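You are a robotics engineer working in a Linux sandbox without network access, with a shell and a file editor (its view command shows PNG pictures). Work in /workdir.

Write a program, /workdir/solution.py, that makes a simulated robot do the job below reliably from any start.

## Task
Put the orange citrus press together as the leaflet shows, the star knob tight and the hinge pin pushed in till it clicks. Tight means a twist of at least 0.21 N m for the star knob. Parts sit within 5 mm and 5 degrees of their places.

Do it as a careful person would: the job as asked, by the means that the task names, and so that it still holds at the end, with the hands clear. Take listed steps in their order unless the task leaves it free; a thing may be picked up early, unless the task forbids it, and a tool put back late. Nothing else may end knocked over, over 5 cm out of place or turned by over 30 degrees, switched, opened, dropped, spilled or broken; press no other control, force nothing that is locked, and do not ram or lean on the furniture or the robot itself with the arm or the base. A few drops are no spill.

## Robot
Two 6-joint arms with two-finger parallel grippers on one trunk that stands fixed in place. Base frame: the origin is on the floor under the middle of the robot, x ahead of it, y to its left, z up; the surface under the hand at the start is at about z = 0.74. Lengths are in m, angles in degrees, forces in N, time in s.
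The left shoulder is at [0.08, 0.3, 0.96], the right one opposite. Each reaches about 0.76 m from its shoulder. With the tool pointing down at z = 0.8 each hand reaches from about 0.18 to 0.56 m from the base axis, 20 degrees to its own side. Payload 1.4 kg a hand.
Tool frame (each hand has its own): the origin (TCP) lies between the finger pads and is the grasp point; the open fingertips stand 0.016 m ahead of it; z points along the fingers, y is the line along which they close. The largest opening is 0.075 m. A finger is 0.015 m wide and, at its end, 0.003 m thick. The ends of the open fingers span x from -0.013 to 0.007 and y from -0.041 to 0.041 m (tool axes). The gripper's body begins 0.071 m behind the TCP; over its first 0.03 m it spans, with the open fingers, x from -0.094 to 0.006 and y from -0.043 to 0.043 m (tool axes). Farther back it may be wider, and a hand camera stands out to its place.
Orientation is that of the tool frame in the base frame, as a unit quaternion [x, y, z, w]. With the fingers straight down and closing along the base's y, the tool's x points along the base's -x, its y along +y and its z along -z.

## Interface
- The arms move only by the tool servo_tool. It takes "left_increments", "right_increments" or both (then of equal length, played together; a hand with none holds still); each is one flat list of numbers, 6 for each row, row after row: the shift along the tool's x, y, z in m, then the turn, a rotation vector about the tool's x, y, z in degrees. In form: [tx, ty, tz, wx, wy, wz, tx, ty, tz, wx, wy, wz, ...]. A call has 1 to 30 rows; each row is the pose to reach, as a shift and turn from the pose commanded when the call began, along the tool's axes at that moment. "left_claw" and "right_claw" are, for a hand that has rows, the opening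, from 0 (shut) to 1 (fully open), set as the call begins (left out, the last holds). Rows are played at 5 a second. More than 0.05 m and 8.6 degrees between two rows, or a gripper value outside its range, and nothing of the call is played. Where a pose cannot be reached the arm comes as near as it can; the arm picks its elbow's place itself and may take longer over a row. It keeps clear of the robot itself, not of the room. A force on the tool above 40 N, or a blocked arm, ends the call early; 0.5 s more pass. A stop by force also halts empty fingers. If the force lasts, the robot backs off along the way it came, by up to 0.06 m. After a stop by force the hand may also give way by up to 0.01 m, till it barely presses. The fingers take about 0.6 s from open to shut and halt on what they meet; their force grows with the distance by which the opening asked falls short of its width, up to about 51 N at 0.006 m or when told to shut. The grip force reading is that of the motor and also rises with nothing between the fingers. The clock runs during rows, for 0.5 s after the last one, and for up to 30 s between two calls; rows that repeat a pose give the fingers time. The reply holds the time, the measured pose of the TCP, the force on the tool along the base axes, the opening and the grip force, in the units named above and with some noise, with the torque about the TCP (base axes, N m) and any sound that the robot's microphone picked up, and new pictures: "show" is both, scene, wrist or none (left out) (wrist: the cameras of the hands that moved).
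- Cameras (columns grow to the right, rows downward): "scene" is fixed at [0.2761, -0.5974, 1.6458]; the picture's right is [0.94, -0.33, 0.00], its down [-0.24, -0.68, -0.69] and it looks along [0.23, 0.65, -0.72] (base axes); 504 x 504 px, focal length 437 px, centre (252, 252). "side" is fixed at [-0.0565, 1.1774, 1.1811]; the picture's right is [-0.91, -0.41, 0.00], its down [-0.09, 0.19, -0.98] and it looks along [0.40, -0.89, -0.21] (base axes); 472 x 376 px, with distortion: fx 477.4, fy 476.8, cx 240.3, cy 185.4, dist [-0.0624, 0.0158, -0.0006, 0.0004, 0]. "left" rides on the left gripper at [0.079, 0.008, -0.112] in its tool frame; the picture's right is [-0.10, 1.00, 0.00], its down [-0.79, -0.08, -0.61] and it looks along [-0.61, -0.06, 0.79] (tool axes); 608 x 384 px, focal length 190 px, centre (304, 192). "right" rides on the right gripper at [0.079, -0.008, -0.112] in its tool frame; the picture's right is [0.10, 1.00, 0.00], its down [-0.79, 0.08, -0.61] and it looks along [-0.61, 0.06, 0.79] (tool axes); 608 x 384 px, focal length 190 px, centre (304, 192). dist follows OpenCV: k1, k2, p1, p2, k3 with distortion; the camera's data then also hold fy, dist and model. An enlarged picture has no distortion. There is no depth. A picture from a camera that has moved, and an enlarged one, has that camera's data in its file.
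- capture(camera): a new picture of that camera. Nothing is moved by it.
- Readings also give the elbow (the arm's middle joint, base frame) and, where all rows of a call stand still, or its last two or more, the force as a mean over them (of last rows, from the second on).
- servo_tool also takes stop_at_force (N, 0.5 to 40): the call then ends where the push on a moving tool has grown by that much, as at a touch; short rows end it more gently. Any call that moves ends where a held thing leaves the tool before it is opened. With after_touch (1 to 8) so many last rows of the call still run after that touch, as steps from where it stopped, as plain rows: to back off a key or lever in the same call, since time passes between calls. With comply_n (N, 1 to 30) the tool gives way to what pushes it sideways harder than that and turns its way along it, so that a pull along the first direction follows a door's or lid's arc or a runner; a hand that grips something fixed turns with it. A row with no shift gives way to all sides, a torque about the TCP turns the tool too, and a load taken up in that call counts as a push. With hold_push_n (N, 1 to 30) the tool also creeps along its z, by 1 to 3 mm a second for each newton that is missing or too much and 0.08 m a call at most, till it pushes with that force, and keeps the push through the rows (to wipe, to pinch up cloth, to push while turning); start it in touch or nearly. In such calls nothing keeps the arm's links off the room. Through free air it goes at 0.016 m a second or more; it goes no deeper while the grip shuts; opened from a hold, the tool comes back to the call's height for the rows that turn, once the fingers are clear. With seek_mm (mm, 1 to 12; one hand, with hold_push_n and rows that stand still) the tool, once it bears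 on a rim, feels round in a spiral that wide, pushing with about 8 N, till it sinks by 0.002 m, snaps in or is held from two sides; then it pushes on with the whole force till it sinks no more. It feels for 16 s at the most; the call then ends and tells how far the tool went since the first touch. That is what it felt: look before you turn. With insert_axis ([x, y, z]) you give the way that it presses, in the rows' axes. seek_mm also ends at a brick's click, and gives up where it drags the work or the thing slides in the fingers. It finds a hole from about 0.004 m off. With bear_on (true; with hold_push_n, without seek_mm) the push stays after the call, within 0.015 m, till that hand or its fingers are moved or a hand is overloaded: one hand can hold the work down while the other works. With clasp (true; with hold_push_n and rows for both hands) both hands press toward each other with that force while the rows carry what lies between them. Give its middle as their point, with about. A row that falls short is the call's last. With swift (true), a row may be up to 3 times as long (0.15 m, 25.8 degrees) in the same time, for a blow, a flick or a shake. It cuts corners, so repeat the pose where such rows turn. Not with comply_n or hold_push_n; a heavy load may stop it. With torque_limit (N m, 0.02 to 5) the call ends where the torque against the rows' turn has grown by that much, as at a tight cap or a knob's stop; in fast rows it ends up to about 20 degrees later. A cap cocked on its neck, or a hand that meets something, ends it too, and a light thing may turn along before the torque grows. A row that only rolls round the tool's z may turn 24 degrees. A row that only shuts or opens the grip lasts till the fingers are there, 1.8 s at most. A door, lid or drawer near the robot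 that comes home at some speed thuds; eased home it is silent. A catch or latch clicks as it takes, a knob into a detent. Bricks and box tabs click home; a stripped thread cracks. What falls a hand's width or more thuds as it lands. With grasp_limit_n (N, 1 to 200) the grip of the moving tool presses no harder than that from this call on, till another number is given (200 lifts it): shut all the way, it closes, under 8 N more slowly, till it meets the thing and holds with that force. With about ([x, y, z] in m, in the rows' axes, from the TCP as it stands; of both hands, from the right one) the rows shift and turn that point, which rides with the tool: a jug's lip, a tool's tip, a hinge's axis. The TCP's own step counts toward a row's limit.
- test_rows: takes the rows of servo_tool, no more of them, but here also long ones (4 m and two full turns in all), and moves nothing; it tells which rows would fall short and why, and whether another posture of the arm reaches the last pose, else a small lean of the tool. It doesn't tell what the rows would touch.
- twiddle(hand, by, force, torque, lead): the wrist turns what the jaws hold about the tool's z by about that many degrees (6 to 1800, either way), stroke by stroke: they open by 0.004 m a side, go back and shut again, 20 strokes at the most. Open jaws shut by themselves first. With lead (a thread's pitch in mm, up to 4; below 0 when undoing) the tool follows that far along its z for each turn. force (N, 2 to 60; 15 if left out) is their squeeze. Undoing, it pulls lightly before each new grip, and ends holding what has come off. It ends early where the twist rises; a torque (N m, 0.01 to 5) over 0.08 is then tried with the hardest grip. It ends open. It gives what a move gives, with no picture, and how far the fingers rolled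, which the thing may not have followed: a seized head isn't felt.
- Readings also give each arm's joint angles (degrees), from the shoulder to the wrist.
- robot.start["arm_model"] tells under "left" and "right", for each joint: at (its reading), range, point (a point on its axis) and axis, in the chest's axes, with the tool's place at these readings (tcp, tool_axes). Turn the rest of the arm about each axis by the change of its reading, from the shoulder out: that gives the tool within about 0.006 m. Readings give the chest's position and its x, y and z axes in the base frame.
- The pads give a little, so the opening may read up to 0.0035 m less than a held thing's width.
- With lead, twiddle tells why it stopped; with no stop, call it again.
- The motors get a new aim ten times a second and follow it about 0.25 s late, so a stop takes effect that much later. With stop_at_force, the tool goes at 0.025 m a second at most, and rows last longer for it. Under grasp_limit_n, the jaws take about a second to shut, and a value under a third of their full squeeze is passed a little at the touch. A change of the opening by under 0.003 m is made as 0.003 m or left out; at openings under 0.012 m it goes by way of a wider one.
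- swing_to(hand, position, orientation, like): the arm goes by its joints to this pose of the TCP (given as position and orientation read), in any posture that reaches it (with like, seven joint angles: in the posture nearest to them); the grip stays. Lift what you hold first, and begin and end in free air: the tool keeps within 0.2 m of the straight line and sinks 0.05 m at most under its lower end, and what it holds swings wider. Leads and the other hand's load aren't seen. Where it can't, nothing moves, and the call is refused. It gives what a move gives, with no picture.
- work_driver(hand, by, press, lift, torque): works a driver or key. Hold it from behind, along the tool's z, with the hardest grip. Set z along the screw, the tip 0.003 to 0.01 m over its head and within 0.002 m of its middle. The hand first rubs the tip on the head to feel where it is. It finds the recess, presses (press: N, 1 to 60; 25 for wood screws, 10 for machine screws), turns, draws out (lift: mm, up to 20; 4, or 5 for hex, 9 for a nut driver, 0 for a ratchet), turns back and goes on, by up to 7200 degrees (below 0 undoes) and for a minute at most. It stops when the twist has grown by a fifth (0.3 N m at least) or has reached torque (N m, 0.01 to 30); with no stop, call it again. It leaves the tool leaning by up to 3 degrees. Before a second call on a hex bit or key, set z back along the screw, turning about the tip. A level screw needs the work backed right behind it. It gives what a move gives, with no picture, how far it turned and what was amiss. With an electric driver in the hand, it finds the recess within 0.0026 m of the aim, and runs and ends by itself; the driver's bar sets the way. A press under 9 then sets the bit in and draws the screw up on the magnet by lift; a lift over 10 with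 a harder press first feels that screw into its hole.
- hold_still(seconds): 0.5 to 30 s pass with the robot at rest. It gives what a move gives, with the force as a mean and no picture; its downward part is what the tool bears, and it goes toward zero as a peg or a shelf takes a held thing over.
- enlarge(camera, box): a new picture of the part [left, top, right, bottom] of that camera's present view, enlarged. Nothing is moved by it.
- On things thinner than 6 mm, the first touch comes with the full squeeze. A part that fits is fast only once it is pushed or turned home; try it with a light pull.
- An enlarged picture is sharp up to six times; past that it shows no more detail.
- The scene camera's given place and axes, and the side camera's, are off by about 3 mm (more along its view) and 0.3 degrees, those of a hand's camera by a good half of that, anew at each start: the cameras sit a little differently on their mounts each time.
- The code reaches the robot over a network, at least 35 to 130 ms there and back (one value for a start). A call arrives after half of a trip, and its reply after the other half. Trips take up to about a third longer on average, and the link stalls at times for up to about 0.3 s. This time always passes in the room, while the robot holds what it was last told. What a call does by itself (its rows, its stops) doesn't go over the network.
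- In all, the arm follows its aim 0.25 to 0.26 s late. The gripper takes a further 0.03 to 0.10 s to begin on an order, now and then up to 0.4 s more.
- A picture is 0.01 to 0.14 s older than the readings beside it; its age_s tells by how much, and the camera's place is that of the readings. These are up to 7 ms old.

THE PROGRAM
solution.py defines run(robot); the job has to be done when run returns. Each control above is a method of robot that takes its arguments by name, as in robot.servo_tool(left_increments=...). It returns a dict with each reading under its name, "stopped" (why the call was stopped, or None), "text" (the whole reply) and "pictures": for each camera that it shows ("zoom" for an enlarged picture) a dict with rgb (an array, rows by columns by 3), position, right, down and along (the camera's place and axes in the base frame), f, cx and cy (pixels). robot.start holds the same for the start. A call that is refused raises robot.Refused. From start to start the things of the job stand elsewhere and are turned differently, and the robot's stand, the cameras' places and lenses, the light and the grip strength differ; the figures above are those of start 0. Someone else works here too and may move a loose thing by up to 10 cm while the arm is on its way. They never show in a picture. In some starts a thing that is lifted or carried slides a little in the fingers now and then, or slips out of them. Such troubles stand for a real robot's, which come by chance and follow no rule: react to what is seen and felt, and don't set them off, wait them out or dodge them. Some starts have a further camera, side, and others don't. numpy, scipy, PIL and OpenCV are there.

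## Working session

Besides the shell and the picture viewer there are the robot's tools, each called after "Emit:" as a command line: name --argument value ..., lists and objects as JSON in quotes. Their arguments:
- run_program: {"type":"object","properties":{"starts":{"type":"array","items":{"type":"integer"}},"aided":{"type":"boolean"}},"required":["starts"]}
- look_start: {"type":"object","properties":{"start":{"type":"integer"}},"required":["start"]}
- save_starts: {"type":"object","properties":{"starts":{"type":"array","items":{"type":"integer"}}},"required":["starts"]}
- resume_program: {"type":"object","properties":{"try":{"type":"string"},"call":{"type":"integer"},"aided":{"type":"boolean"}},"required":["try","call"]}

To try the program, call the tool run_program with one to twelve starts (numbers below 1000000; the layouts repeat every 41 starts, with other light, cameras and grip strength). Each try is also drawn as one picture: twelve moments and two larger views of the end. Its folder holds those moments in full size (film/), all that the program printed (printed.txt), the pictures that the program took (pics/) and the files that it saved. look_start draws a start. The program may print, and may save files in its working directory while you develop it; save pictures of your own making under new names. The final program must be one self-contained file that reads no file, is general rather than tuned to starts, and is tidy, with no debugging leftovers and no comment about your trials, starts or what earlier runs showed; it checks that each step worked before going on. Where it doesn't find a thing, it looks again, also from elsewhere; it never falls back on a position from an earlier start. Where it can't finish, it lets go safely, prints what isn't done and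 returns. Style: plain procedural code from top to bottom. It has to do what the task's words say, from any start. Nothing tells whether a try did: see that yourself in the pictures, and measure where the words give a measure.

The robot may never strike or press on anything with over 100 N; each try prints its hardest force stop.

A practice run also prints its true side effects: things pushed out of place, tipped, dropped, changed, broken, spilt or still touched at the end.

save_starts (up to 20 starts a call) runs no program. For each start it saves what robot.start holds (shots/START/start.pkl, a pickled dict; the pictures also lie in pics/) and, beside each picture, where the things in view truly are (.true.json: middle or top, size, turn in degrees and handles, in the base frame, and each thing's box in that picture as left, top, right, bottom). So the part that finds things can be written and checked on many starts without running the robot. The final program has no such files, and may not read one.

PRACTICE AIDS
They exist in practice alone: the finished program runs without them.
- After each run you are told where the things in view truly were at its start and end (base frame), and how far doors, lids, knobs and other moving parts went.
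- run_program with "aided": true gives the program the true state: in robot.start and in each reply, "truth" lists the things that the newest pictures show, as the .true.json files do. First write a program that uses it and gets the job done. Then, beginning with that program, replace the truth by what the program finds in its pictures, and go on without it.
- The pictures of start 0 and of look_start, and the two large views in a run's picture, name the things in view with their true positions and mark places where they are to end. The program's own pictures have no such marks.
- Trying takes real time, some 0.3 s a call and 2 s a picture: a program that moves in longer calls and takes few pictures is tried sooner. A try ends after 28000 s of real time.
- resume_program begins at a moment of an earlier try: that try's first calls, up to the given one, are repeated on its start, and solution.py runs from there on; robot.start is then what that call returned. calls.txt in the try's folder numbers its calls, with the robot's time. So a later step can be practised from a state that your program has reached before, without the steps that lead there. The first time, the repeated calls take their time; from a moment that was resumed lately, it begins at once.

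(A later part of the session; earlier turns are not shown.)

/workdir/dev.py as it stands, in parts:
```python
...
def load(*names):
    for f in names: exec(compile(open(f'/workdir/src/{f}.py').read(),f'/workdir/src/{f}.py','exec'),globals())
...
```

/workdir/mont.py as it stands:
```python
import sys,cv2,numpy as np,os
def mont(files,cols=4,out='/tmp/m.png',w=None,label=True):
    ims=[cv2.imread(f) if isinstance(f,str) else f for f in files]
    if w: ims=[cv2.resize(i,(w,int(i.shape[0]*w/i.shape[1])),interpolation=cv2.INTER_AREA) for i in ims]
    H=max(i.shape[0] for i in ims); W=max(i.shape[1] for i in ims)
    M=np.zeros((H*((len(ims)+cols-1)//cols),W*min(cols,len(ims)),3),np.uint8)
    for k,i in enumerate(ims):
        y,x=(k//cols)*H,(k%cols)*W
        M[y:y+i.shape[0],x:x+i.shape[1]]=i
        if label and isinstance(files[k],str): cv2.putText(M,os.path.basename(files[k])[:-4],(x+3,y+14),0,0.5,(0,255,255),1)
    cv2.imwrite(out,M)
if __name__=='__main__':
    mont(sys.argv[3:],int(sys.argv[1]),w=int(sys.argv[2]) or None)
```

```bash
cd /workdir && awk '/take\(.* pin/{f=1} f' runs/012_start8/log.txt | grep -v '^left_\|^right_\|^chest' | cut -c1-200 | head -170
```

```text
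take(left pin lean0 w22) #246
  #247 s l n12 w=42  off [-0.8  2.7  0.2] 0.5 F[-4  3  0] w42.1 
  m210 #248 l pin ok sc0.71 ev19 su1 co0.96 len144 d[-0.7 -0.6  1.6][ 0.   0.3 -0. ] 0.1s
  m211 #248 l pin~ ok sc0.71 ev20 su0 co0.96 len142 d[-0.7 -0.6  1.7][-0.2  0.7 -0.1] 0.1s
    learn m210 err [-1.8  2.8  0. ] 
  #249 s l n6 20 off [ 0.3 -0.5  1.6] 0.2 F[ 0 -1  3] w42.1 
  #250 s l n2  off [-0.4 -0.2 -0.4] 0.1 F[0 0 1] w42.1 
  #251 s l n3 on w=0  off [-1.3 -0.4 -1. ] 0.2 F[ 0 -1  0] w21.3 
  #252 s l n5  off [ 0.1  0.9 -1.1] 0.1 F[ 0  0 -1] w21.3 
  m212 #253 l pin ok sc0.75 ev13 su1 co0.99 len89 d[-0.6  0.2  1.3][-0.6  0.2  0.6] 0.1s
  m213 #253 l pin~ ok sc0.75 ev13 su0 co0.99 len91 d[-0.7  0.2  1.5][-1.4  0.2  0.6] 0.1s
    learn m212 err [-1.8  3.2  1.5] 
put_down(left pin .) #253
  #254 s l n21  off [-0.5  0.1 -0.8] 0.4 F[ 1 -3 -1] w21.3 
  m214 #255 l pin ok sc0.70 ev12 su0 co0.96 len93 d[-0.3  0.1  0.4][-0.2  0.   0.1] 0.0s
  m215 #255 l pin~ ok sc0.70 ev13 su0 co0.96 len93 d[-0.4  0.2  0.5][-0.4 -0.1  0.2] 0.1s
    learn m214 err [0.5 3.5 2.1] 
  #256 s l n4  off [1.3 0.1 1.7] 0.4 F[-2  1  1] w21.3 
  #257 s l n1  off [-0.6  0.5 -1.8] 0.2 F[ 1 -1 -1] w21.3 
  #258 s l n5 12 off [ 0.4 -0.6  1.9] 0.4 F[0 0 1] w21.3 
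  #259 s l n1 on  off [-0.  -0.1 -0.4] 0.3 F[ 2 -2  0] w21.3 
  #260 s l n3 on w=33  off [-0.2  0.3 -0.8] 0.4 F[ 2 -2 -1] w33.2 
  #261 s l n6  off [ 0.8 -2.4  0.6] 0.3 F[ 0  0 -1] w33.2 
  m216 #262 l pin ok sc0.70 ev19 su0 co0.98 len142 d[2.3 0.5 1.6][-0.1  0.9  0.3] 0.1s
  m217 #262 l pin~ ok sc0.70 ev19 su0 co0.97 len141 d[2.3 0.5 1.7][0.1 0.8 0.3] 0.1s
    learn m216 err [-0.4  1.6  0.6] 
next_step() #262
take(left pin lean10 w22) #262
  #263 s l n28 w=42  off [0.7 1.3 0.4] 0.6 F[ 3 -2  0] w42.4 
  m218 #264 l pin ok sc0.52 ev15 su0 co0.99 len166 d[ 0.1 -0.8 -0.2][-0.2 -0.2  0.1] 0.1s
  m219 #264 l pin~ ok sc0.52 ev15 su0 co0.99 len167 d[ 0.1 -0.8  0. ][-0.  -0.7  0. ] 0.1s
    learn m218 err [-0.8  1.8  0.5] 
  #265 s l n6 20 off [-0.2  1.   1.4] 0.6 F[0 0 1] w42.4 
  #266 s l n2  off [0.6 0.  1.6] 0.3 F[0 0 2] w42.4 
  #267 s l n1  off [-0.7 -0.3 -1.5] 0.4 F[-4  1  1] w42.4 
  #268 s l n1  off [ 0.7 -1.   0.1] 0.3 F[-3  1  1] w42.4 
  #269 s l n3 on w=0  off [ 0.2 -0.8 -0.4] 0.2 F[0 1 0] w21.3 
  #270 s l n5  off [-0.3 -0.3 -1.9] 0.2 F[-1  0 -1] w21.3 
  m220 #271 l pin ok sc0.58 ev11 su2 co1.00 len120 d[ 2.4 -0.   1.1][ 0.3 -1.   0.3] 0.1s
  m221 #271 l pin~ ok sc0.57 ev12 su0 co1.00 len120 d[ 2.5 -0.   1.4][ 0.5 -1.4  0.3] 0.1s
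    learn m220 err [-2.5  0.6  1.5] 
bring(left pin) #271
  #272 s l n30  off [-0.2 -2.2  1.1] 0.5 F[ 4 -1  0] w21.3 
  #273 s l n3 12 off [-0.1 -0.5 -0.1] 0.3 F[ 3 -2  0] w21.3 
line_up(left pin . 0.04) #273
  m222 #274 l pin ok sc0.56 ev12 su1 co0.98 len121 d[-0.2  0.2 -0.6][ 0.2  0.4 -0.2] 0.0s
  m223 #274 l pin~ ok sc0.59 ev13 su0 co0.98 len120 d[-0.6  0.3 -1.6][ 0.4  0.9 -0.5] 0.1s
    learn m222 err [-2.7  6.4  0.5] off 42.2 0.9 0.5
  m224 #274 l head ok sc0.63 ev15 su0 co1.00 len126 d[-0.3 -0.4  0.8][-0.1  0.1 -0.2] 0.1s
    learn m224 err [-2.9  5.9 -1.3] off -1.0 0.4 0.8
  #275 s l n1  off [1.1 1.  0.3] 0.4 F[-2  1 -2] w21.3 
  #276 s l n1  off [ 0.5  0.  -0.3] 0.2 F[ 2 -2  1] w21.3 
  #277 s l n1  off [-0.5  0.5 -0.2] 0.1 F[ 0 -1  0] w21.3 
  m225 #278 l pin ok sc0.60 ev13 su0 co0.97 len122 d[-0.2  0.1 -0.5][ 0.2  0.2 -0.2] 0.0s
  m226 #278 l pin~ ok sc0.62 ev14 su0 co0.97 len119 d[-0.6  0.2 -1.4][ 0.7  0.4 -0.4] 0.1s
    learn m225 err [-2.9  5.5 -0.2] off 40.0 0.8 0.5
  m227 #278 l head ok sc0.62 ev13 su1 co1.00 len125 d[-0.3 -0.5  0. ][-0.1  0.  -0.1] 0.0s
    learn m227 err [-3.   5.9 -1.3] off -1.0 0.4 0.8
  #279 s l n1  off [0.7 0.7 0.2] 0.1 F[-2  1 -1] w21.3 
  #280 s l n1  off [0.6 0.6 0. ] 0.1 F[-2  1 -2] w21.3 
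  #281 s l n1  off [-0.1 -0.6  0. ] 0.1 F[-1  2 -1] w21.3 
slide_in(left pin . 0.003) #281
  #282 s l n7 14 off [-0.7 -1.2  0.1] 0.3 F[ 2 -1 -1] w21.3 
  m228 #283 l pin ok sc0.60 ev11 su0 co0.97 len99 d[-0.1  0.1 -0.2][ 0.1 -0.1  0.1] 0.0s
  m229 #283 l pin~ ok sc0.60 ev11 su0 co0.97 len99 d[-0.3  0.1 -0.7][ 0.4  0.  -0. ] 0.2s
    learn m228 err [-2.5  6.4 -0.6] off 30.1 0.7 0.2
  m230 #283 l head ok sc0.67 ev16 su1 co1.00 len128 d[0.3 0.3 0. ][-0.   0.1  0.2] 0.0s
    learn m230 err [-3.   4.9 -1.3] off -1.0 0.4 0.8
  #284 s l n9 14 off [-0.2 -8.7 -1.5] 2.6 F[  1 -10   5] w21.3 
  m231 #285 l pin ok sc0.78 ev6 su3 co0.99 len60 d[-0.3 -0.1  0.7][ 0.2 -3.2  0.3] 0.0s
  m232 #285 l pin~ ok sc0.80 ev9 su0 co1.00 len59 d[-0.2 -0.1  1.2][-0.  -4.7  0.5] 0.1s
    learn m231 err [-4.1  7.5 -1.8] off 12.1 1.6 0.9
  m233 #285 l head NO sc0.01 ev-7 su1 co0.80 len164 d[-0.6 -0.1  0.7][-0.1 -0.   0.1] 0.0s
  m234 #285 l head ok sc0.45 ev12 su0 co0.94 len165 d[-0.7  2.6  0.5][0.2 0.  0.7] 0.2s
    learn m234 err [-3.8  7.5 -1.2] off -1.0 0.4 0.8
  #286 s l n4 on  off [ 0.8 -0.4 -0.3] 1.1 F[ 0 -5  5] w21.3 
  #287 s l n6  off [-0.8  4.8  0.1] 1.7 F[-1  1 -1] w21.3 
line_up(left pin . 0.04) #287
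  m235 #288 l pin ok sc0.55 ev11 su0 co0.88 len114 d[-0.   0.1  0. ][ 0.1 -0.2 -0. ] 0.0s
  m236 #288 l pin~ ok sc0.56 ev12 su0 co0.88 len114 d[-0.   0.1 -0. ][ 0.3 -0.6 -0.1] 0.1s
    learn m235 err [-3.4  4.6 -1.8] off 36.7 1.6 1.2
  m237 #288 l head NO sc0.06 ev-3 su0 co1.00 len132 d[ 0.1 -0.1  0.1][-0.  -0.  -0.1] 0.0s
  m238 #288 l head ok sc0.49 ev11 su0 co0.87 len128 d[ 0.  -3.7 -0.1][-0.  -0.1 -0.8] 0.2s
    learn m238 err [-3.7  3.7 -1.2] off -1.0 0.4 0.8
  #289 s l n2  off [ 0.3  0.1 -0.3] 0.5 F[-1  1 -1] w21.3 
  m239 #290 l pin ok sc0.59 ev13 su0 co0.98 len122 d[-0.3  0.  -0.4][ 0.1 -0.6 -0.1] 0.0s
  m240 #290 l pin~ ok sc0.60 ev14 su0 co1.00 len121 d[-0.4  0.  -0.7][-0.  -1.  -0.2] 0.1s
    learn m239 err [-3.4  4.3 -2.2] off 41.0 0.8 0.5
  m241 #290 l head ok sc0.64 ev16 su0 co1.00 len130 d[ 0.  -0.2 -0.3][ 0.  -0.1  0.1] 0.0s
    learn m241 err [-3.7  3.6 -1.3] off -1.0 0.4 0.8
  #291 s l n1  off [ 0.9  0.5 -0.2] 0.5 F[ 0  0 -1] w21.3 
  #292 s l n1  off [-0.4  0.  -0.6] 0.1 F[ 2 -1  0] w21.3 
wiggle_in(left pin . 0.039 0.028 0.002) #292
  #293 s l n30 16 off [-0.7 -1.6  0.3] 0.2 F[ 0  0 -1] w21.3 
  m242 #294 l pin ok sc0.60 ev10 su1 co1.00 len99 d[0.1 0.1 0.1][-0.1 -0.1  0.4] 0.0s
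  m243 #294 l pin~ ok sc0.61 ev11 su0 co1.00 len97 d[0.1 0.  0.2][-0.3  0.   0.7] 0.2s
    learn m242 err [-2.3  6.2 -0.9] off 30.0 1.0 0.2
  m244 #294 l head ok sc0.58 ev6 su9 co0.96 len133 d[0.7 1.8 0.5][-0.   0.   0.2] 0.0s
    learn m244 err [-3.5  4.  -1.3] off -1.0 0.5 0.8
  #295 s l n10 14 off [  0.2 -10.2  -1.4] 3.2 F[ 0 -8  2] w21.3 
  m245 #296 l pin ok sc0.74 ev5 su3 co1.00 len60 d[ 0.  -0.1  1.3][-0.  -2.9  0. ] 0.0s
  m246 #296 l pin~ ok sc0.77 ev9 su1 co1.00 len61 d[ 0.5 -0.2  2.4][-0.2 -5.  -0.2] 0.1s
    learn m245 err [-3.1  6.1 -1.2] off 13.5 0.8 0.7
  m247 #296 l head NO sc0.43 ev2 su11 co0.93 len179 d[-0.3  1.7  0.2][0.1 0.  0.8] 0.0s
  m248 #296 l head ok sc0.54 ev16 su0 co0.93 len176 d[-0.1  1.7  0.5][ 0.1 -0.1  1.7] 0.2s
    learn m248 err [-3.7  6.  -1.1] off -1.0 0.5 0.8
  #297 s l n5 on  off [ 0.2 -0.7  0.2] 0.7 F[-3  0 -1] w21.3 
  #298 s l n6  off [0.3 4.4 0.6] 0.9 F[-3  2 -1] w21.3 
line_up(left pin . 0.04) #298
  m249 #299 l pin ok sc0.56 ev11 su1 co0.92 len111 d[0.1 0.  0.2][-0.2 -0.7  0.4] 0.0s
  m250 #299 l pin~ ok sc0.56 ev11 su0 co0.92 len110 d[ 0.3 -0.1  0.7][-0.5 -1.6  0.6] 0.2s
    learn m249 err [-3.8  3.  -1.6] off 37.2 1.0 1.1
  m251 #299 l head NO sc0.05 ev-4 su0 co0.85 len132 d[0.4 0.2 0.2][-0.  0. -0.] 0.0s
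  m252 #299 l head ok sc0.47 ev10 su1 co0.93 len135 d[ 0.2 -3.  -0.4][-0.  -0.  -3.1] 0.2s
    learn m252 err [-3.4  2.4 -1.2] off -1.0 0.5 0.8
  #300 s l n3  off [ 0.7 -1.2 -0.9] 0.6 F[-2  1 -1] w21.3 
  #301 s l n1  off [ 1.  -0.2 -0.4] 0.3 F[-1  1 -1] w21.3 
  #302 s l n1  off [-0.4 -0.   0.3] 0.4 F[2 0 0] w21.3 
  m253 #303 l pin ok sc0.54 ev11 su0 co1.00 len121 d[-0.1 -0.   0. ][ 0.  -0.9 -0.1] 0.0s
  m254 #303 l pin~ ok sc0.55 ev12 su0 co1.00 len121 d[-0.1  0.   0.2][ 0.  -2.2 -0.4] 0.1s
    learn m253 err [-3.5  4.  -1. ] off 40.6 0.8 0.7
  m255 #303 l head ok sc0.61 ev12 su2 co0.95 len121 d[0.2 0.4 0.1][-0.  -0.2  0.5] 0.0s
    learn m255 err [-3.4  2.6 -1.2] off -1.0 0.5 0.8
  #304 s l n1  off [0.5 0.8 0.2] 0.5 F[ 0 -1  0] w21.3 
  #305 s l n1  off [0.3 0.6 0.1] 0.1 F[ 3 -1  1] w21.3 
  #306 s l n1  off [-0.2 -0.1  0. ] 0.2 F[ 3 -2  2] w21.3 
wiggle_in(left pin . 0.039 0.028 0.003) #306
  #307 s l n30 16 off [-0.8 -0.8 -0.8] 0.6 F[-1  0 -1] w21.3 
  m256 #308 l pin ok sc0.59 ev10 su0 co1.00 len91 d[0.1 0.  0.2][-0.2  0.   0.2] 0.0s
  m257 #308 l pin~ ok sc0.59 ev10 su0 co1.00 len91 d[ 0.3 -0.   0.4][-0.9  0.2  0.4] 0.1s
    learn m256 err [-2.9  4.7 -1.1] off 29.3 1.2 0.7
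  m258 #308 l head ok sc0.51 ev9 su5 co0.93 len148 d[-0.1  1.3 -0. ][-0.   0.1  0.3] 0.0s
    learn m258 err [-3.6  2.9 -1.3] off -1.0 0.5 0.8
  #309 s l n9 14 off [  0.4 -14.5  -0.5] 4.4 F[-2 -9  5] w21.3 
  m259 #310 l pin ok sc0.73 ev7 su3 co1.00 len64 d[-0.1 -0.   1. ][-0.1 -2.6 -0.3] 0.0s
  m260 #310 l pin~ ok sc0.76 ev10 su1 co1.00 len67 d[ 0.4 -0.1  2.3][ 0.4 -5.4 -0.7] 0.1s
    learn m259 err [-3.5  5.8 -1.6] off 17.5 0.4 1.9
  m261 #310 l head NO sc0.02 ev-7 su1 co0.71 len189 d[-0.6  0.2  0.8][0.  0.1 0.1] 0.0s
  m262 #310 l head ok sc0.47 ev13 su1 co0.92 len184 d[-0.3  4.1  0.8][-0.2 -0.1  2.5] 0.2s
    learn m262 err [-4.1  5.5 -1. ] off -1.0 0.5 0.8
  #311 s l n6 on  off [ 0.5 -2.2  0.1] 0.6 F[-2 -1 -2] w21.3 
  #312 s l n5  off [-0.7  0.8 -0.3] 0.3 F[-2  2 -1] w21.3 
line_up(left pin . 0.04) #312
  m263 #313 l pin ok sc0.49 ev9 su1 co0.92 len113 d[0.  0.1 0.1][-0.1 -0.9  0.3] 0.0s
  m264 #313 l pin~ ok sc0.49 ev9 su0 co0.92 len111 d[0.2 0.  0.5][-0.1 -1.7  0.4] 0.1s
    learn m263 err [-3.   2.9 -1.9] off 40.7 2.3 2.7
  m265 #313 l head NO sc0.06 ev-4 su1 co0.90 len144 d[ 0.4 -0.3  0.2][ 0.  -0.1 -0.1] 0.0s
  m266 #313 l head ok sc0.37 ev10 su1 co0.85 len186 d[ 0.3 -5.  -0.4][ 0.  -0.1 -0.6] 0.2s
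    learn m266 err [-3.5  2.4 -1.2] off -1.0 0.5 0.8
  #314 s l n3  off [ 0.6  1.4 -0.1] 0.4 F[-3  2 -1] w21.3 
  #315 s l n1  off [ 1.  -0.3 -0.3] 0.1 F[1 0 1] w21.3 
  #316 s l n1  off [-1.  -0.1 -0.7] 0.2 F[4 0 1] w21.3 
  #317 s l n1  off [-0.4 -0.  -0.2] 0.2 F[2 0 0] w21.3 
  m267 #318 l pin ok sc0.56 ev11 su0 co1.00 len112 d[ 0.2 -0.1  0.3][ 0.  -0.4 -0.1] 0.0s
  m268 #318 l pin~ ok sc0.58 ev12 su0 co1.00 len117 d[ 0.5 -0.1  1.1][-0.  -2.9 -0.3] 0.1s
    learn m267 err [-3.8  2.9 -1.6] off 40.5 0.9 0.6
  m269 #318 l head ok sc0.59 ev15 su0 co1.00 len137 d[ 0.  -0.2  0.1][ 0.  -0.1  0.1] 0.0s
    learn m269 err [-3.4  2.3 -1.2] off -1.0 0.5 0.8
  #319 s l n1  off [1.  1.5 0.3] 0.4 F[-3  0 -2] w21.3 
  #320 s l n1  off [-0.4  0.4 -0.4] 0.4 F[ 3 -1  1] w21.3 
  #321 s l n1  off [0.5 0.5 0.6] 0.1 F[-3  1  0] w21.3 
  #322 s l n1  off [ 0.2 -0.1  0.4] 0.1 F[-1  0 -1] w21.3 
wiggle_in(left pin . 0.039 0.028 0.002) #322
  #323 s l n30 16 off [-0.9 -1.9  0.6] 0.3 F[ 2 -1  0] w21.3 
  m270 #324 l pin ok sc0.62 ev11 su0 co1.00 len92 d[ 0.1 -0.1  0.4][ 0.  -0.7 -0.1] 0.0s
  m271 #324 l pin~ ok sc0.62 ev10 su0 co1.00 len94 d[ 0.4 -0.1  0.9][ 0.2 -2.1 -0.2] 0.1s
    learn m270 err [-3.4  4.4 -1.1] off 29.9 1.5 0.5
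  m272 #324 l head ok sc0.52 ev11 su6 co0.96 len184 d[0.1 1.7 0.1][0.  0.  0.1] 0.0s
    learn m272 err [-3.6  2.7 -1.2] off -1.0 0.5 0.8
  #325 s l n10 14 off [  0.6 -13.8  -0.9] 4.5 F[ 1 -9  6] w21.3 
```

```bash
cd /workdir && for s in 14 6 22; do echo "=== $s"; awk '/^move_stand/{f++} f>=1 && f<=2' runs/012_start$s/log.txt | grep -v '^  m.*~' | cut -c1-170 | head -42; done
```

```text
=== 14
move_stand() #20
take(left stand lean0 w20) #20
  #21 s l n20 w=40  off [-2.7  0.5 -0.5] 0.4 F[0 0 0] w40.2 
  m35 #22 l stand ok sc0.69 ev77 su3 co0.97 len1049 d[-1.3 -5.8 -3.1][-1.8 -0.4  2.2] 0.1s
    learn m35 err [2.3 1.7 0. ] 
  #23 s l n2  off [-1.1 -0.5 -1.6] 0.6 F[-4  0  0] w40.2 
  m37 #24 l stand ok sc0.70 ev81 su1 co0.96 len1028 d[-0.3  0.1 -0.2][-0.2 -0.  -0. ] 0.0s
    learn m37 err [2.2 1.6 0.1] 
  #25 s l n5 20 off [ 1.5 -0.9 -0.9] 0.4 F[2 1 1] w40.2 
  #26 s l n1  off [-0.  -0.2 -0.8] 0.3 F[ 2 -1 -2] w40.2 
  #27 s l n3 on w=0  off [-0.5  0.4 -0.1] 0.1 F[-1  0  0] w19.9 
  #28 s l n5 on  off [ 6.8  3.2 -9.3] 2.0 F[ -2   1 -24] w19.9 
  #29 s l n27 on  off [ 3.3 -5.4 -9.3] 1.7 F[  2  -1 -20] w19.9 
  #30 s l n27 on  off [-6.6  2.3 -6.1] 2.9 F[  6  -1 -17] w19.9 
  #31 s l n7 on  off [-12.3   8.8   2.1] 3.8 F[-6  0  4] w20.3 
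  #32 s l n5 on  off [-1.6  0.8 -0.3] 0.5 F[-2 -1  0] w20.3 
  #33 s l n3 on w=40  off [-1.1  0.5 -0.4] 0.5 F[-1 -1  0] w39.4 
  #34 s l n5  off [1.  1.  0.2] 0.6 F[-2  2 -1] w39.4 
  m39 #35 l stand ok sc0.69 ev80 su1 co0.94 len1089 d[ 4.2 -7.5  0.9][-0.3 -0.2  0.3] 0.1s
    learn m39 err [-1.8 -0.9  0.1] 
next_step() #35
move_stand() #35
take(left stand lean0 w20) #35
  #36 s l n1 w=40  off [-0.7  0.3 -0.7] 0.3 F[-3  2 -1] w39.4 
  m41 #37 l stand ok sc0.69 ev81 su0 co1.00 len1051 d[-0.3 -0.2 -0.1][-0.1  0.   0.1] 0.0s
    learn m41 err [-2.  -0.6  0.1] 
  #38 s l n5 20 off [ 0.  -1.9 -0.3] 0.4 F[0 0 0] w39.4 
  #39 s l n2  off [1.1 0.5 0.1] 0.5 F[ 2 -2  2] w39.4 
  #40 s l n1  off [-0.2 -0.2 -0.1] 0.3 F[ 2 -1  1] w39.4 
  #41 s l n3 on w=0  off [ 0.1 -0.  -0.2] 0.2 F[ 5 -1  2] w19.9 
  #42 s l n6 on  off [-4.9 -4.4 -8.8] 2.0 F[  0   0 -24] w19.9 
  #43 s l n5 on  off [-16.3   0.1  -5.1] 4.2 F[ -7   3 -14] w19.9 
  #44 s l n7 on  off [-23.4   1.2   3.5] 5.3 F[-10  -5  10] w20.7 
  #45 s l n6 on  off [-3.3 -0.6  0. ] 0.2 F[-3  1 -1] w20.7 
  #46 s l n3 on w=40  off [-4.  -0.9 -0.2] 0.6 F[-2  1 -1] w39.8 
  #47 s l n6  off [ 1.9  0.7 -0.2] 0.5 F[-1  2 -1] w39.8 
  m43 #48 l stand ok sc0.69 ev80 su1 co0.98 len1046 d[ 6.3 -2.2  0.5][-0.2 -0.1 -0.3] 0.1s
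    learn m43 err [-3.5  0.6  0.1] 
next_step() #48
=== 6
move_stand() #19
take(left stand lean20 w20) #19
  #20 s l n17 w=40  off [-0.5  0.1  0.8] 0.7 F[1 0 0] w39.9 
  #21 s l n17 on w=40  off [-4.6 -0.9  0.6] 0.7 F[-6  1 -1] w39.9 
  m34 #22 l stand ok sc0.68 ev78 su2 co0.81 len1018 d[ 3.4  8.1 -1.7][ 0.9 -1.2 -1.5] 0.1s
    learn m34 err [2.9 3.3 0.1] 
  #23 s l n2  off [ 2.5 -0.5  0.5] 0.5 F[-7  0 -2] w39.9 
  m36 #24 l stand ok sc0.65 ev72 su3 co0.83 len949 d[-0.8 -1.4  0.2][ 0.2 -0.1  0.1] 0.0s
    learn m36 err [2.9 3.2 0.2] 
  #25 s l n6 20 off [-1.2  0.1 -2.2] 0.7 F[6 0 1] w39.9 
  #26 s l n1  off [ 0.2 -0.3  0.3] 0.3 F[5 0 2] w39.9 
  #27 s l n3 on w=0  off [ 0.3 -0.3  0.1] 0.3 F[ 5 -1  0] w19.8 
  #28 s l n6 on  off [  3.7   0.9 -11.5] 1.0 F[ -5   0 -22] w19.8 
  #29 s l n30 on  off [-16.6   5.6  -9.3] 5.4 F[  3   3 -14] w19.8 
  #30 s l n29 on  off [-11.2   0.6  -7.6] 3.9 F[ -2   1 -24] w19.8 
  #31 s l n7 on  off [-15.5   0.5   1.8] 3.8 F[-7 -2  4] w20.1 
  #32 s l n5 on  off [-2.2  0.1 -0.3] 0.5 F[-2 -2 -1] w20.1 
  #33 s l n3 on w=40  off [-0.9  0.8 -0.6] 0.6 F[0 0 0] w39.1 
  #34 s l n5  off [ 2.1 -1.3 -0.1] 0.6 F[ 2 -1  1] w39.1 
  m38 #35 l stand ok sc0.61 ev66 su3 co0.85 len1009 d[ 1.7  2.  -1.6][-0.   1.1 -0.4] 0.1s
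    learn m38 err [ 3.2  3.2 -0.1] 
next_step() #35
move_stand() #35
take(left stand lean0 w20) #35
  #36 s l n18 w=40  off [-0.8  2.   1. ] 0.9 F[0 1 2] w39.1 
  #37 s l n17 on w=40  off [-2.7  1.7  1.6] 0.6 F[0 0 2] w39.1 
  m40 #38 l stand ok sc0.68 ev78 su1 co1.00 len1048 d[-0.6  0.4  0.7][0.2 0.6 0.1] 0.1s
    learn m40 err [ 3.9  3.1 -0.2] 
  #39 s l n5 20 off [ 1.3  0.4 -0.9] 0.3 F[ 1 -1  0] w39.1 
  #40 s l n1  off [ 1.1  0.1 -0.1] 0.2 F[ 2 -2  0] w39.1 
  #41 s l n1  off [ 0.6 -0.   0. ] 0.1 F[ 2 -2  0] w39.1 
  #42 s l n3 on w=0  off [-0.6 -0.2  0.2] 0.2 F[ 4 -1  1] w19.8 
  #43 s l n6 on  off [-6.1 -4.1 -8.3] 2.5 F[  0   1 -23] w19.8 
  #44 s l n4 on  off [-17.3  -4.6  -3.7] 4.7 F[-10  -1  -9] w19.8 
  #45 s l n7 on  off [-25.5  -3.4   4.8] 6.1 F[-13  -8  16] w20.9 
  #46 s l n7 on  off [-2.1 -0.4  1. ] 0.6 F[-8 -4  2] w20.9 
  #47 s l n3 on w=40  off [-4.6 -1.8  1.1] 0.8 F[-1 -1  1] w39.9 
  #48 s l n6  off [ 2.2  1.7 -1.1] 0.3 F[0 0 0] w39.9 
  m42 #49 l stand ok sc0.68 ev77 su2 co0.91 len1061 d[ 9.  -2.5  0.3][-0.   0.2 -0.6] 0.1s
    learn m42 err [ 3.   2.2 -0. ] 
next_step() #49
=== 22
move_stand() #20
take(left stand lean30 w20) #20
  #21 s l n30 w=40  off [-0.8 -3.   0.3] 0.5 F[-7  2 -2] w40.0 
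  m36 #22 l stand ok sc0.52 ev40 su0 co0.73 len432 d[ 7.7  3.4 -2.5][-0.2 -1.  -1.3] 0.2s
    learn m36 err [6.4 7.  0.1] 
  #23 s l n2  off [ 0.5  1.2 -0.5] 0.6 F[-5  2 -2] w40.0 
  m38 #24 l stand ok sc0.47 ev39 su2 co0.64 len530 d[-0.8  0.8  0.1][ 0.1  0.1 -0.2] 0.0s
    learn m38 err [6.5 7.  0.1] 
  #25 s l n5 20 off [-1.9  1.1 -2. ] 0.9 F[ 5 -1  0] w40.0 
  #26 s l n1  off [-0.4  0.9 -0.4] 0.4 F[5 0 1] w40.0 
  #27 s l n3 on w=0  off [-1.  -0.  -0.4] 0.4 F[ 6 -1  1] w19.8 
  #28 s l n5 on  off [ -3.6   0.7 -10.2] 1.4 F[  2  -1 -17] w19.8 
  #29 s l n25 on  off [ 30.7 -25.1  12.2] 12.4 F[  7 -10   1] w19.8 
  #30 s l n7 on  off [ 26.8 -27.2  21.4] 12.9 F[ 1 -4 22] w19.8 
  #31 s l n12 on  off [ 3.6 -3.3  6.5] 2.3 F[ 1 -1  8] w19.8 
  #32 s l n3 on w=40  off [ 7.3 -3.8  7.6] 3.1 F[ 2  0 -1] w40.0 
  #33 s l n8  off [-6.5  5.6 -9.8] 2.0 F[-4  2 -1] w40.0 
  m40 #34 l stand NO sc0.13 ev-11 su8 co0.66 len620 d[-11.1  -6.2   5.2][-0.1  0.2 -5. ] 0.2s
TROUBLE the stand is not where it was
recover() #34
  #35 s l n7  off [-0.3 -1.3  0.3] 0.1 F[-3  3 -2] w40.0 
next_step() #35
survey(ring) #35
  #36 s l n18  off [-2.2  0.8  4.8] 0.6 F[3 2 2] w40.0 
  #37 s l n17 on  off [-2.2 -0.6  6.9] 0.8 F[-1  2  2] w40.0 
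find(scene . stand . 0.3) #39
  m42 #40 s stand NO sc0.06 ev-14 su1 co0.58 len1060 d[-4.2 -0.2 -0.3][-0.1 -0.   0.5] 0.1s
  m43 #40 s stand NO sc0.09 ev-11 su3 co0.73 len1102 d[ 5.1 -0.2 -0.6][-0.4  0.  -3. ] 0.1s
  m44 #41 s stand NO sc0.05 ev-15 su0 co0.66 len978 d[-0.3 -0.3 -0.7][ 0.2 -0.  -0.1] 0.1s
  m45 #41 s stand NO sc0.07 ev-12 su0 co0.50 len1042 d[ 1.2  2.6 -0.6][-0.  -0.  -1.1] 0.1s
  m46 #41 s stand NO sc0.04 ev-16 su0 co0.43 len1037 d[-2.1 -2.8  0.2][-0.1 -0.  -0.5] 0.1s
  m47 #42 s stand NO sc0.04 ev-18 su1 co0.62 len1141 d[1.  5.6 0.8][-0.  -0.   0.9] 0.1s
  m48 #43 s stand NO sc0.07 ev-12 su1 co0.39 len1309 d[ 2.5 -1.4  1.9][-0.1  0.  -1.2] 0.1s
  #44 s l n26  off [ 1.9  3.5 -2.2] 0.7 F[-1  1  0] w40.0 
find(left . stand . 0.3) #45
  m49 #46 l stand NO sc0.14 ev-3 su2 co0.80 len1177 d[-3.   3.2 -1.5][-0.2  0.1 -4.1] 0.1s
  m50 #47 l stand NO sc0.08 ev-11 su0 co0.66 len1182 d[-2.2 -1.4  0.2][0.1 0.  0.1] 0.1s
  m51 #48 l stand NO sc0.13 ev-4 su1 co0.69 len850 d[ 1.1 -4.1 -0.7][-0.1 -0.3  1.3] 0.1s
  m52 #49 l stand NO sc0.08 ev-11 su1 co0.63 len1427 d[0.6 2.  2.8][-0.4  0.1 -1. ] 0.1s
  m53 #49 l stand NO sc0.08 ev-12 su1 co0.68 len1390 d[3.  6.6 0.9][-0.3  0.1 -2.9] 0.1s
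  m54 #46 l stand NO sc0.05 ev-16 su1 co0.36 len1152 d[ 7.4 -0.4 -0. ][ 0.  0. -1.] 0.2s
  m55 #50 l stand NO sc0.02 ev-19 su0 co0.24 len966 d[ 1.9 -1.3 -0.7][ 0.  -0.3 -0.4] 0.1s
```

```bash
cd /workdir && echo "=== 8"; awk '/^move_stand/{f++} f>=1 && f<=1' runs/012_start8/log.txt | grep -v '^  m.*~' | cut -c1-170 | head -30; ls runs/010*; python3 - <<'E'
import pickle,numpy as np
T=pickle.load(open('truth.pkl','rb'))
k=list(T)[0]; print(type(T),k, T[k] if not isinstance(T[k],dict) else list(T[k].items())[:2])
E
```

```text
=== 8
move_stand() #25
take(left stand lean0 w20) #25
  #26 s l n19 w=40  off [-1.3 -3.6 -1.1] 0.3 F[-4  0 -2] w40.0 
  m36 #27 l stand ok sc0.68 ev79 su0 co0.93 len1052 d[ 2.4 -4.8  0.4][ 0.  -0.5 -0.5] 0.1s
    learn m36 err [-0.9  6.6  0.1] 
  #28 s l n6 20 off [-0.3  0.4 -0.3] 0.3 F[3 1 1] w40.0 
  #29 s l n1  off [ 0.4  0.2 -0.2] 0.3 F[1 0 0] w40.0 
  #30 s l n3 on w=0  off [ 0.4  0.7 -1.4] 0.3 F[4 1 0] w20.0 
  #31 s l n5 on  off [-3.9  2.5 -9.6] 2.2 F[ -4  -1 -23] w20.0 
  #32 s l n9 on  off [-1.3  5.1 -9.3] 2.9 F[  6   0 -19] w20.0 
  #33 s l n7 on  off [-6.1  5.6  0.1] 2.9 F[-5  4  4] w20.0 
  #34 s l n5 on  off [-0.8  2.5 -0.9] 1.5 F[-4  4  3] w20.3 
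  #35 s l n3 on w=40  off [-0.7  4.  -1.2] 1.7 F[-2 -1 -1] w39.2 
  #36 s l n6  off [ 3.2 -4.3 -0.2] 1.0 F[-1 -1 -1] w39.2 
  m38 #37 l stand ok sc0.67 ev78 su0 co0.96 len1081 d[ 3.6 -2.2  0.8][-0.1  0.   0.9] 0.1s
    learn m38 err [-1.7  5.7  0. ] 
next_step() #37
take(left ring lean4 w14) #37
  #38 s l n16 w=34  off [-2.3 -3.5  0.8] 0.8 F[-4  0 -1] w33.2 
  #39 s l n15 on w=34  off [-2.8 -3.2  3.2] 0.3 F[-5  3  0] w33.2 
  m40 #40 l ring ok sc0.77 ev88 su3 co0.85 len595 d[5.  3.3 0.2][ 0.2 -1.2  0.3] 0.1s
    learn m40 err [-1.1  4.6  0.1] 
  #41 s l n1  off [ 1.7  1.2 -0.4] 0.4 F[-6  4  0] w33.2 
  m42 #42 l ring ok sc0.76 ev76 su8 co0.81 len554 d[-1.6  0.3 -0.2][-0.  -0.1  0.2] 0.0s
    learn m43 err [-0.1  6.  -0.2] 
  #43 s l n6 20 off [0.8 1.1 0.5] 0.3 F[1 1 2] w33.2 
  #44 s l n2  off [ 0.   0.8 -0.2] 0.1 F[1 0 2] w33.2 
  #45 s l n3 on w=0  off [ 0.3  0.6 -0.7] 0.2 F[0 0 2] w13.0 
  #46 s l n5  off [-0.1 -0.2 -4.4] 0.2 F[ 0  1 -3] w13.0 
  m44 #47 l ring ok sc0.80 ev46 su1 co0.95 len287 d[ 1.2 -1.4  0.4][-0.3 -0.4  0.5] 0.1s
runs/010_start1:
calls.txt
film
film.png
log.txt
m001.jpg
m002.jpg
m003.jpg
m004.jpg
m005.jpg
pics
printed.txt
solution.py
states.pkl

runs/010_start6:
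calls.txt
film
film.png
log.txt
m001.jpg
m002.jpg
m003.jpg
m004.jpg
m005.jpg
m006.jpg
m007.jpg
m008.jpg
m009.jpg
m010.jpg
m011.jpg
m012.jpg
m013.jpg
m014.jpg
m015.jpg
m016.jpg
m017.jpg
m018.jpg
m019.jpg
m020.jpg
m021.jpg
m022.jpg
m023.jpg
pics
printed.txt
solution.py
states.pkl

runs/010_start8:
calls.txt
film
film.png
log.txt
m001.jpg
m002.jpg
m003.jpg
m004.jpg
m005.jpg
pics
printed.txt
solution.py
states.pkl
<class 'dict'> 0 [('citrus press stand', {'name': 'citrus press stand', 'centre': [0.523, 0.338, 0.85], 'size': [0.182, 0.116, 0.22], 'yaw': -175.0, 'tilt': 0, 'foot_top_z': [0.74, 0.96], 'box': [293, 156, 349, 256]}), ('ring arm', {'name': 'ring arm', 'centre': [0.522, 0.082, 0.767], 'size': [0.151, 0.098, 0.036], 'yaw': -82.0, 'tilt': 0, 'foot_top_z': [0.749, 0.785], 'box': [178, 192, 231, 226]})]
```

```bash
cd /workdir && python3 - <<'E'
import pickle,numpy as np
T=pickle.load(open('truth.pkl','rb'))
for s in range(40):
    t=T[s]; st=t['citrus press stand']; b=t['parts board']
    others={k:v for k,v in t.items() if k not in ('citrus press stand','parts board','ring arm','fork head','press lever','hinge pin','star knob','reamer cone','juice funnel')}
    print(s,'stand',st['centre'][:2],st['yaw'],'board',b['centre'][:2],b['yaw'],'rel',np.round(np.array(st['centre'][:2])-b['centre'][:2],3), ' | '.join('%s %s'%(k[:8],np.round(np.array(v['centre'][:2])-b['centre'][:2],2)) for k,v in others.items() if v['centre'][1]-b['centre'][1]>0.15))
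E
```

```text
Traceback (most recent call last):
  File "<stdin>", line 4, in <module>
KeyError: 'parts board'
```

View /workdir/runs/012_start22/film.png

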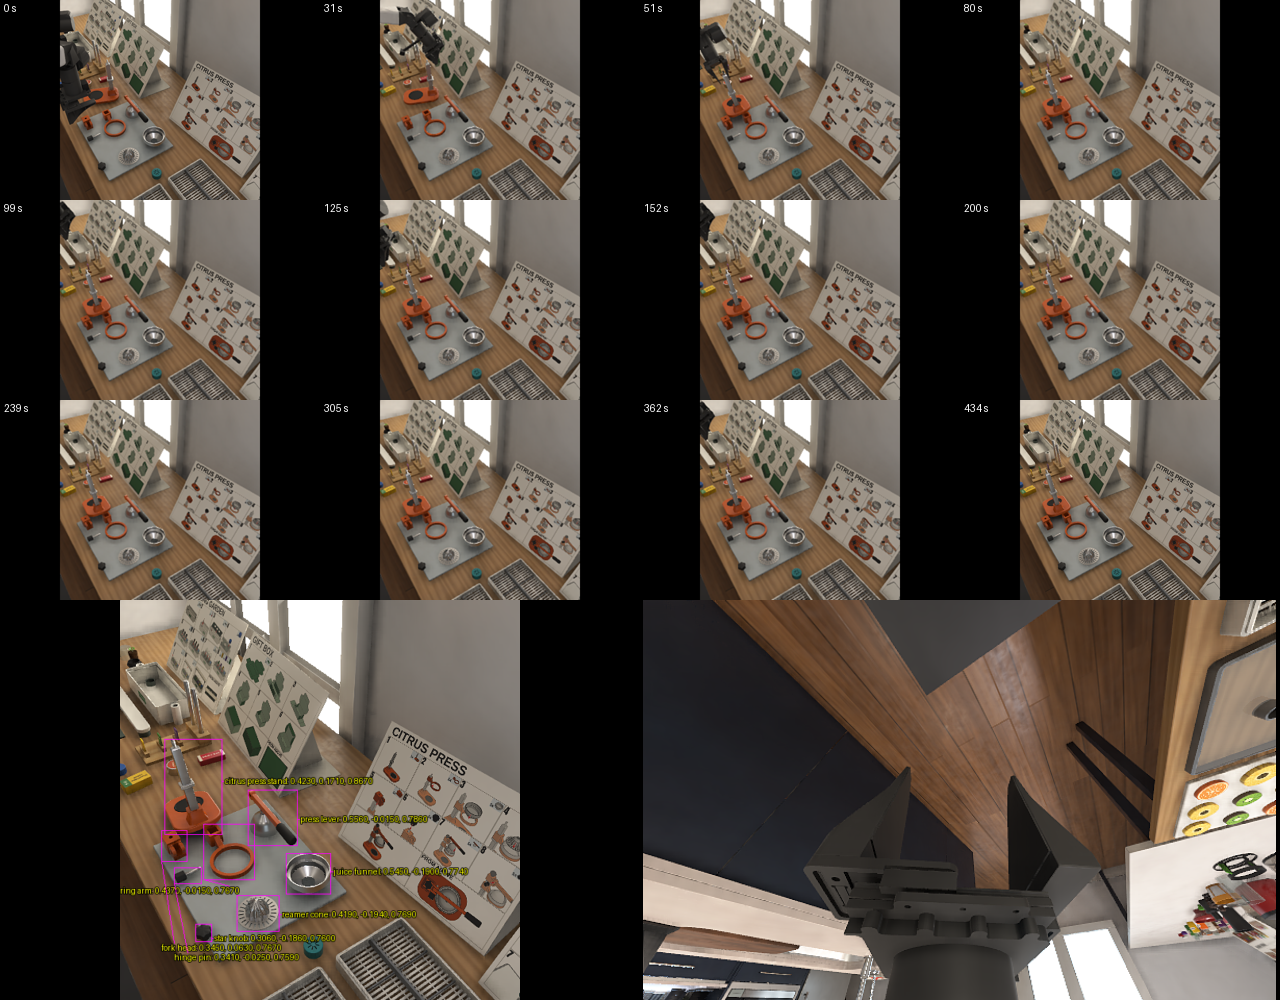

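```bash
cd /workdir && python3 - <<'E'
import pickle,numpy as np,collections
T=pickle.load(open('truth.pkl','rb'))
print(collections.Counter(k for s in T for k in T[s]))
E
cat lay.py | head -40; ls shots/22 shots/22/pics; cat dev.py | head -60
```

```text
Counter({'citrus press stand': 40, 'ring arm': 40, 'juice funnel': 40, 'reamer cone': 40, 'fork head': 40, 'press lever': 40, 'star knob': 40, 'hinge pin': 40, 'dried pineapple packet': 40, 'candied ginger tin': 39, 'filler cap': 38, 'vent cap': 38, 'parts board': 36, 'chard marker': 27, 'berry bar': 22, 'drying tray': 19, 'kale marker': 13, 'dryer lid': 11, 'lamp post': 9, 'level float': 5, 'basil marker': 1})
from dev import *
Tr=pickle.load(open('truth.pkl','rb'))
print(sorted(Tr[0].keys())); print({k:(v['size']) for k,v in Tr[0].items()})
ims=[]
for s in range(0,40,2):
    im=np.full((400,300,3),255,np.uint8)
    px=lambda p:(int((0.65-p[1])*360),int((0.85-p[0])*360))
    im=np.full((290,400,3),255,np.uint8)
    for n,t in Tr[s].items():
        if 'size' not in t or 'centre' not in t: continue
        c=np.array(t['centre']);z=np.array(t['size']);R=rot('z',t.get('yaw',0))
        P=[c+R@[a*z[0]/2,b*z[1]/2,0] for a,b in((1,1),(1,-1),(-1,-1),(-1,1))]
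        col=(0,100,255) if n in TN.values() else (120,120,120)
        cv2.polylines(im,[np.array([px(p) for p in P])],True,col,1)
        if n==TN['stand']: cv2.circle(im,px(true_pose('stand',t)[:3,3]),3,(0,0,0),-1)
    for y in(.3,-.3): cv2.circle(im,px((.06,y)),int(.35*360),(255,200,200),1); cv2.circle(im,px((.06,y)),int(.62*360),(200,255,200),1)
    cv2.putText(im,str(s),(3,15),0,.5,(0,0,0)); ims.append(im)
mont(ims,4,w=400)
shots/22:
pics
start.pkl

shots/22/pics:
000_left.json
000_left.png
000_left.true.json
000_right.json
000_right.png
000_right.true.json
000_scene.json
000_scene.png
000_scene.true.json
000_side.json
000_side.png
000_side.true.json
import sys,os,json,pickle,glob,time
sys.path.insert(0,'/workdir')
from mont import mont
def load(*names):
    for f in names: exec(compile(open(f'/workdir/src/{f}.py').read(),f'/workdir/src/{f}.py','exec'),globals())
load('a_base','b_mesh','c_fit','c_match','d_parts')
np.set_printoptions(precision=3,suppress=True,linewidth=200)
TN=dict(ring='ring arm',head='fork head',lever='press lever',pin='hinge pin',knob='star knob',cone='reamer cone',funnel='juice funnel',stand='citrus press stand')
def true_pose(n,t):
    m=MESH[n]; lo=m['V'].min(0); lo[2]=0 if n in('stand','cone') else lo[2]; c=(m['V'].max(0)+lo)/2
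    return pose(rot('z',t['yaw']+(90 if n=='pin' else 0)),t['centre'])@shift(*-c)
def dots(img,view,m,T,others=(),M=None,count=300,col=None):
    s=outline(view,m,T,others,count)
    if s is None: return img
    uv=project(view,apply(T,s['points']))
    if M is not None: uv=uv@M[:,:2].T+M[:,2]
    for (u,v),r,b in zip(uv,s['red'],s['bright']):
        cv2.circle(img,(int(round(u*16)),int(round(v*16))),10,col or ((0,255,0) if r else (255,255,0) if b else (255,0,255)),-1,cv2.LINE_AA,4)
    return img
def show(view,m,T,others=(),out=330):
    uv=project(view,apply(T,m['V'])); c=(uv.max(0)+uv.min(0))/2; h=(uv.max(0)-uv.min(0)).max()/2*1.1
    M=np.array([[out/2/h,0,out/2-c[0]*out/2/h],[0,out/2/h,out/2-c[1]*out/2/h]])
    return dots(cv2.warpAffine(view['rgb'][...,::-1],M,(out,out),flags=cv2.INTER_CUBIC),view,m,T,others,M)
def load_pic(path):
    j=json.load(open(path[:-4]+'.json')); j['rgb']=cv2.imread(path)[...,::-1].copy(); return j
def cov(p,a): return np.diag(np.concatenate([np.broadcast_to(p,3),np.radians(np.broadcast_to(a,3))])**2)
def rpose(r,h): return pose(Rotation.from_quat(r[h+'_orientation']).as_matrix(),r[h+'_position'])
```

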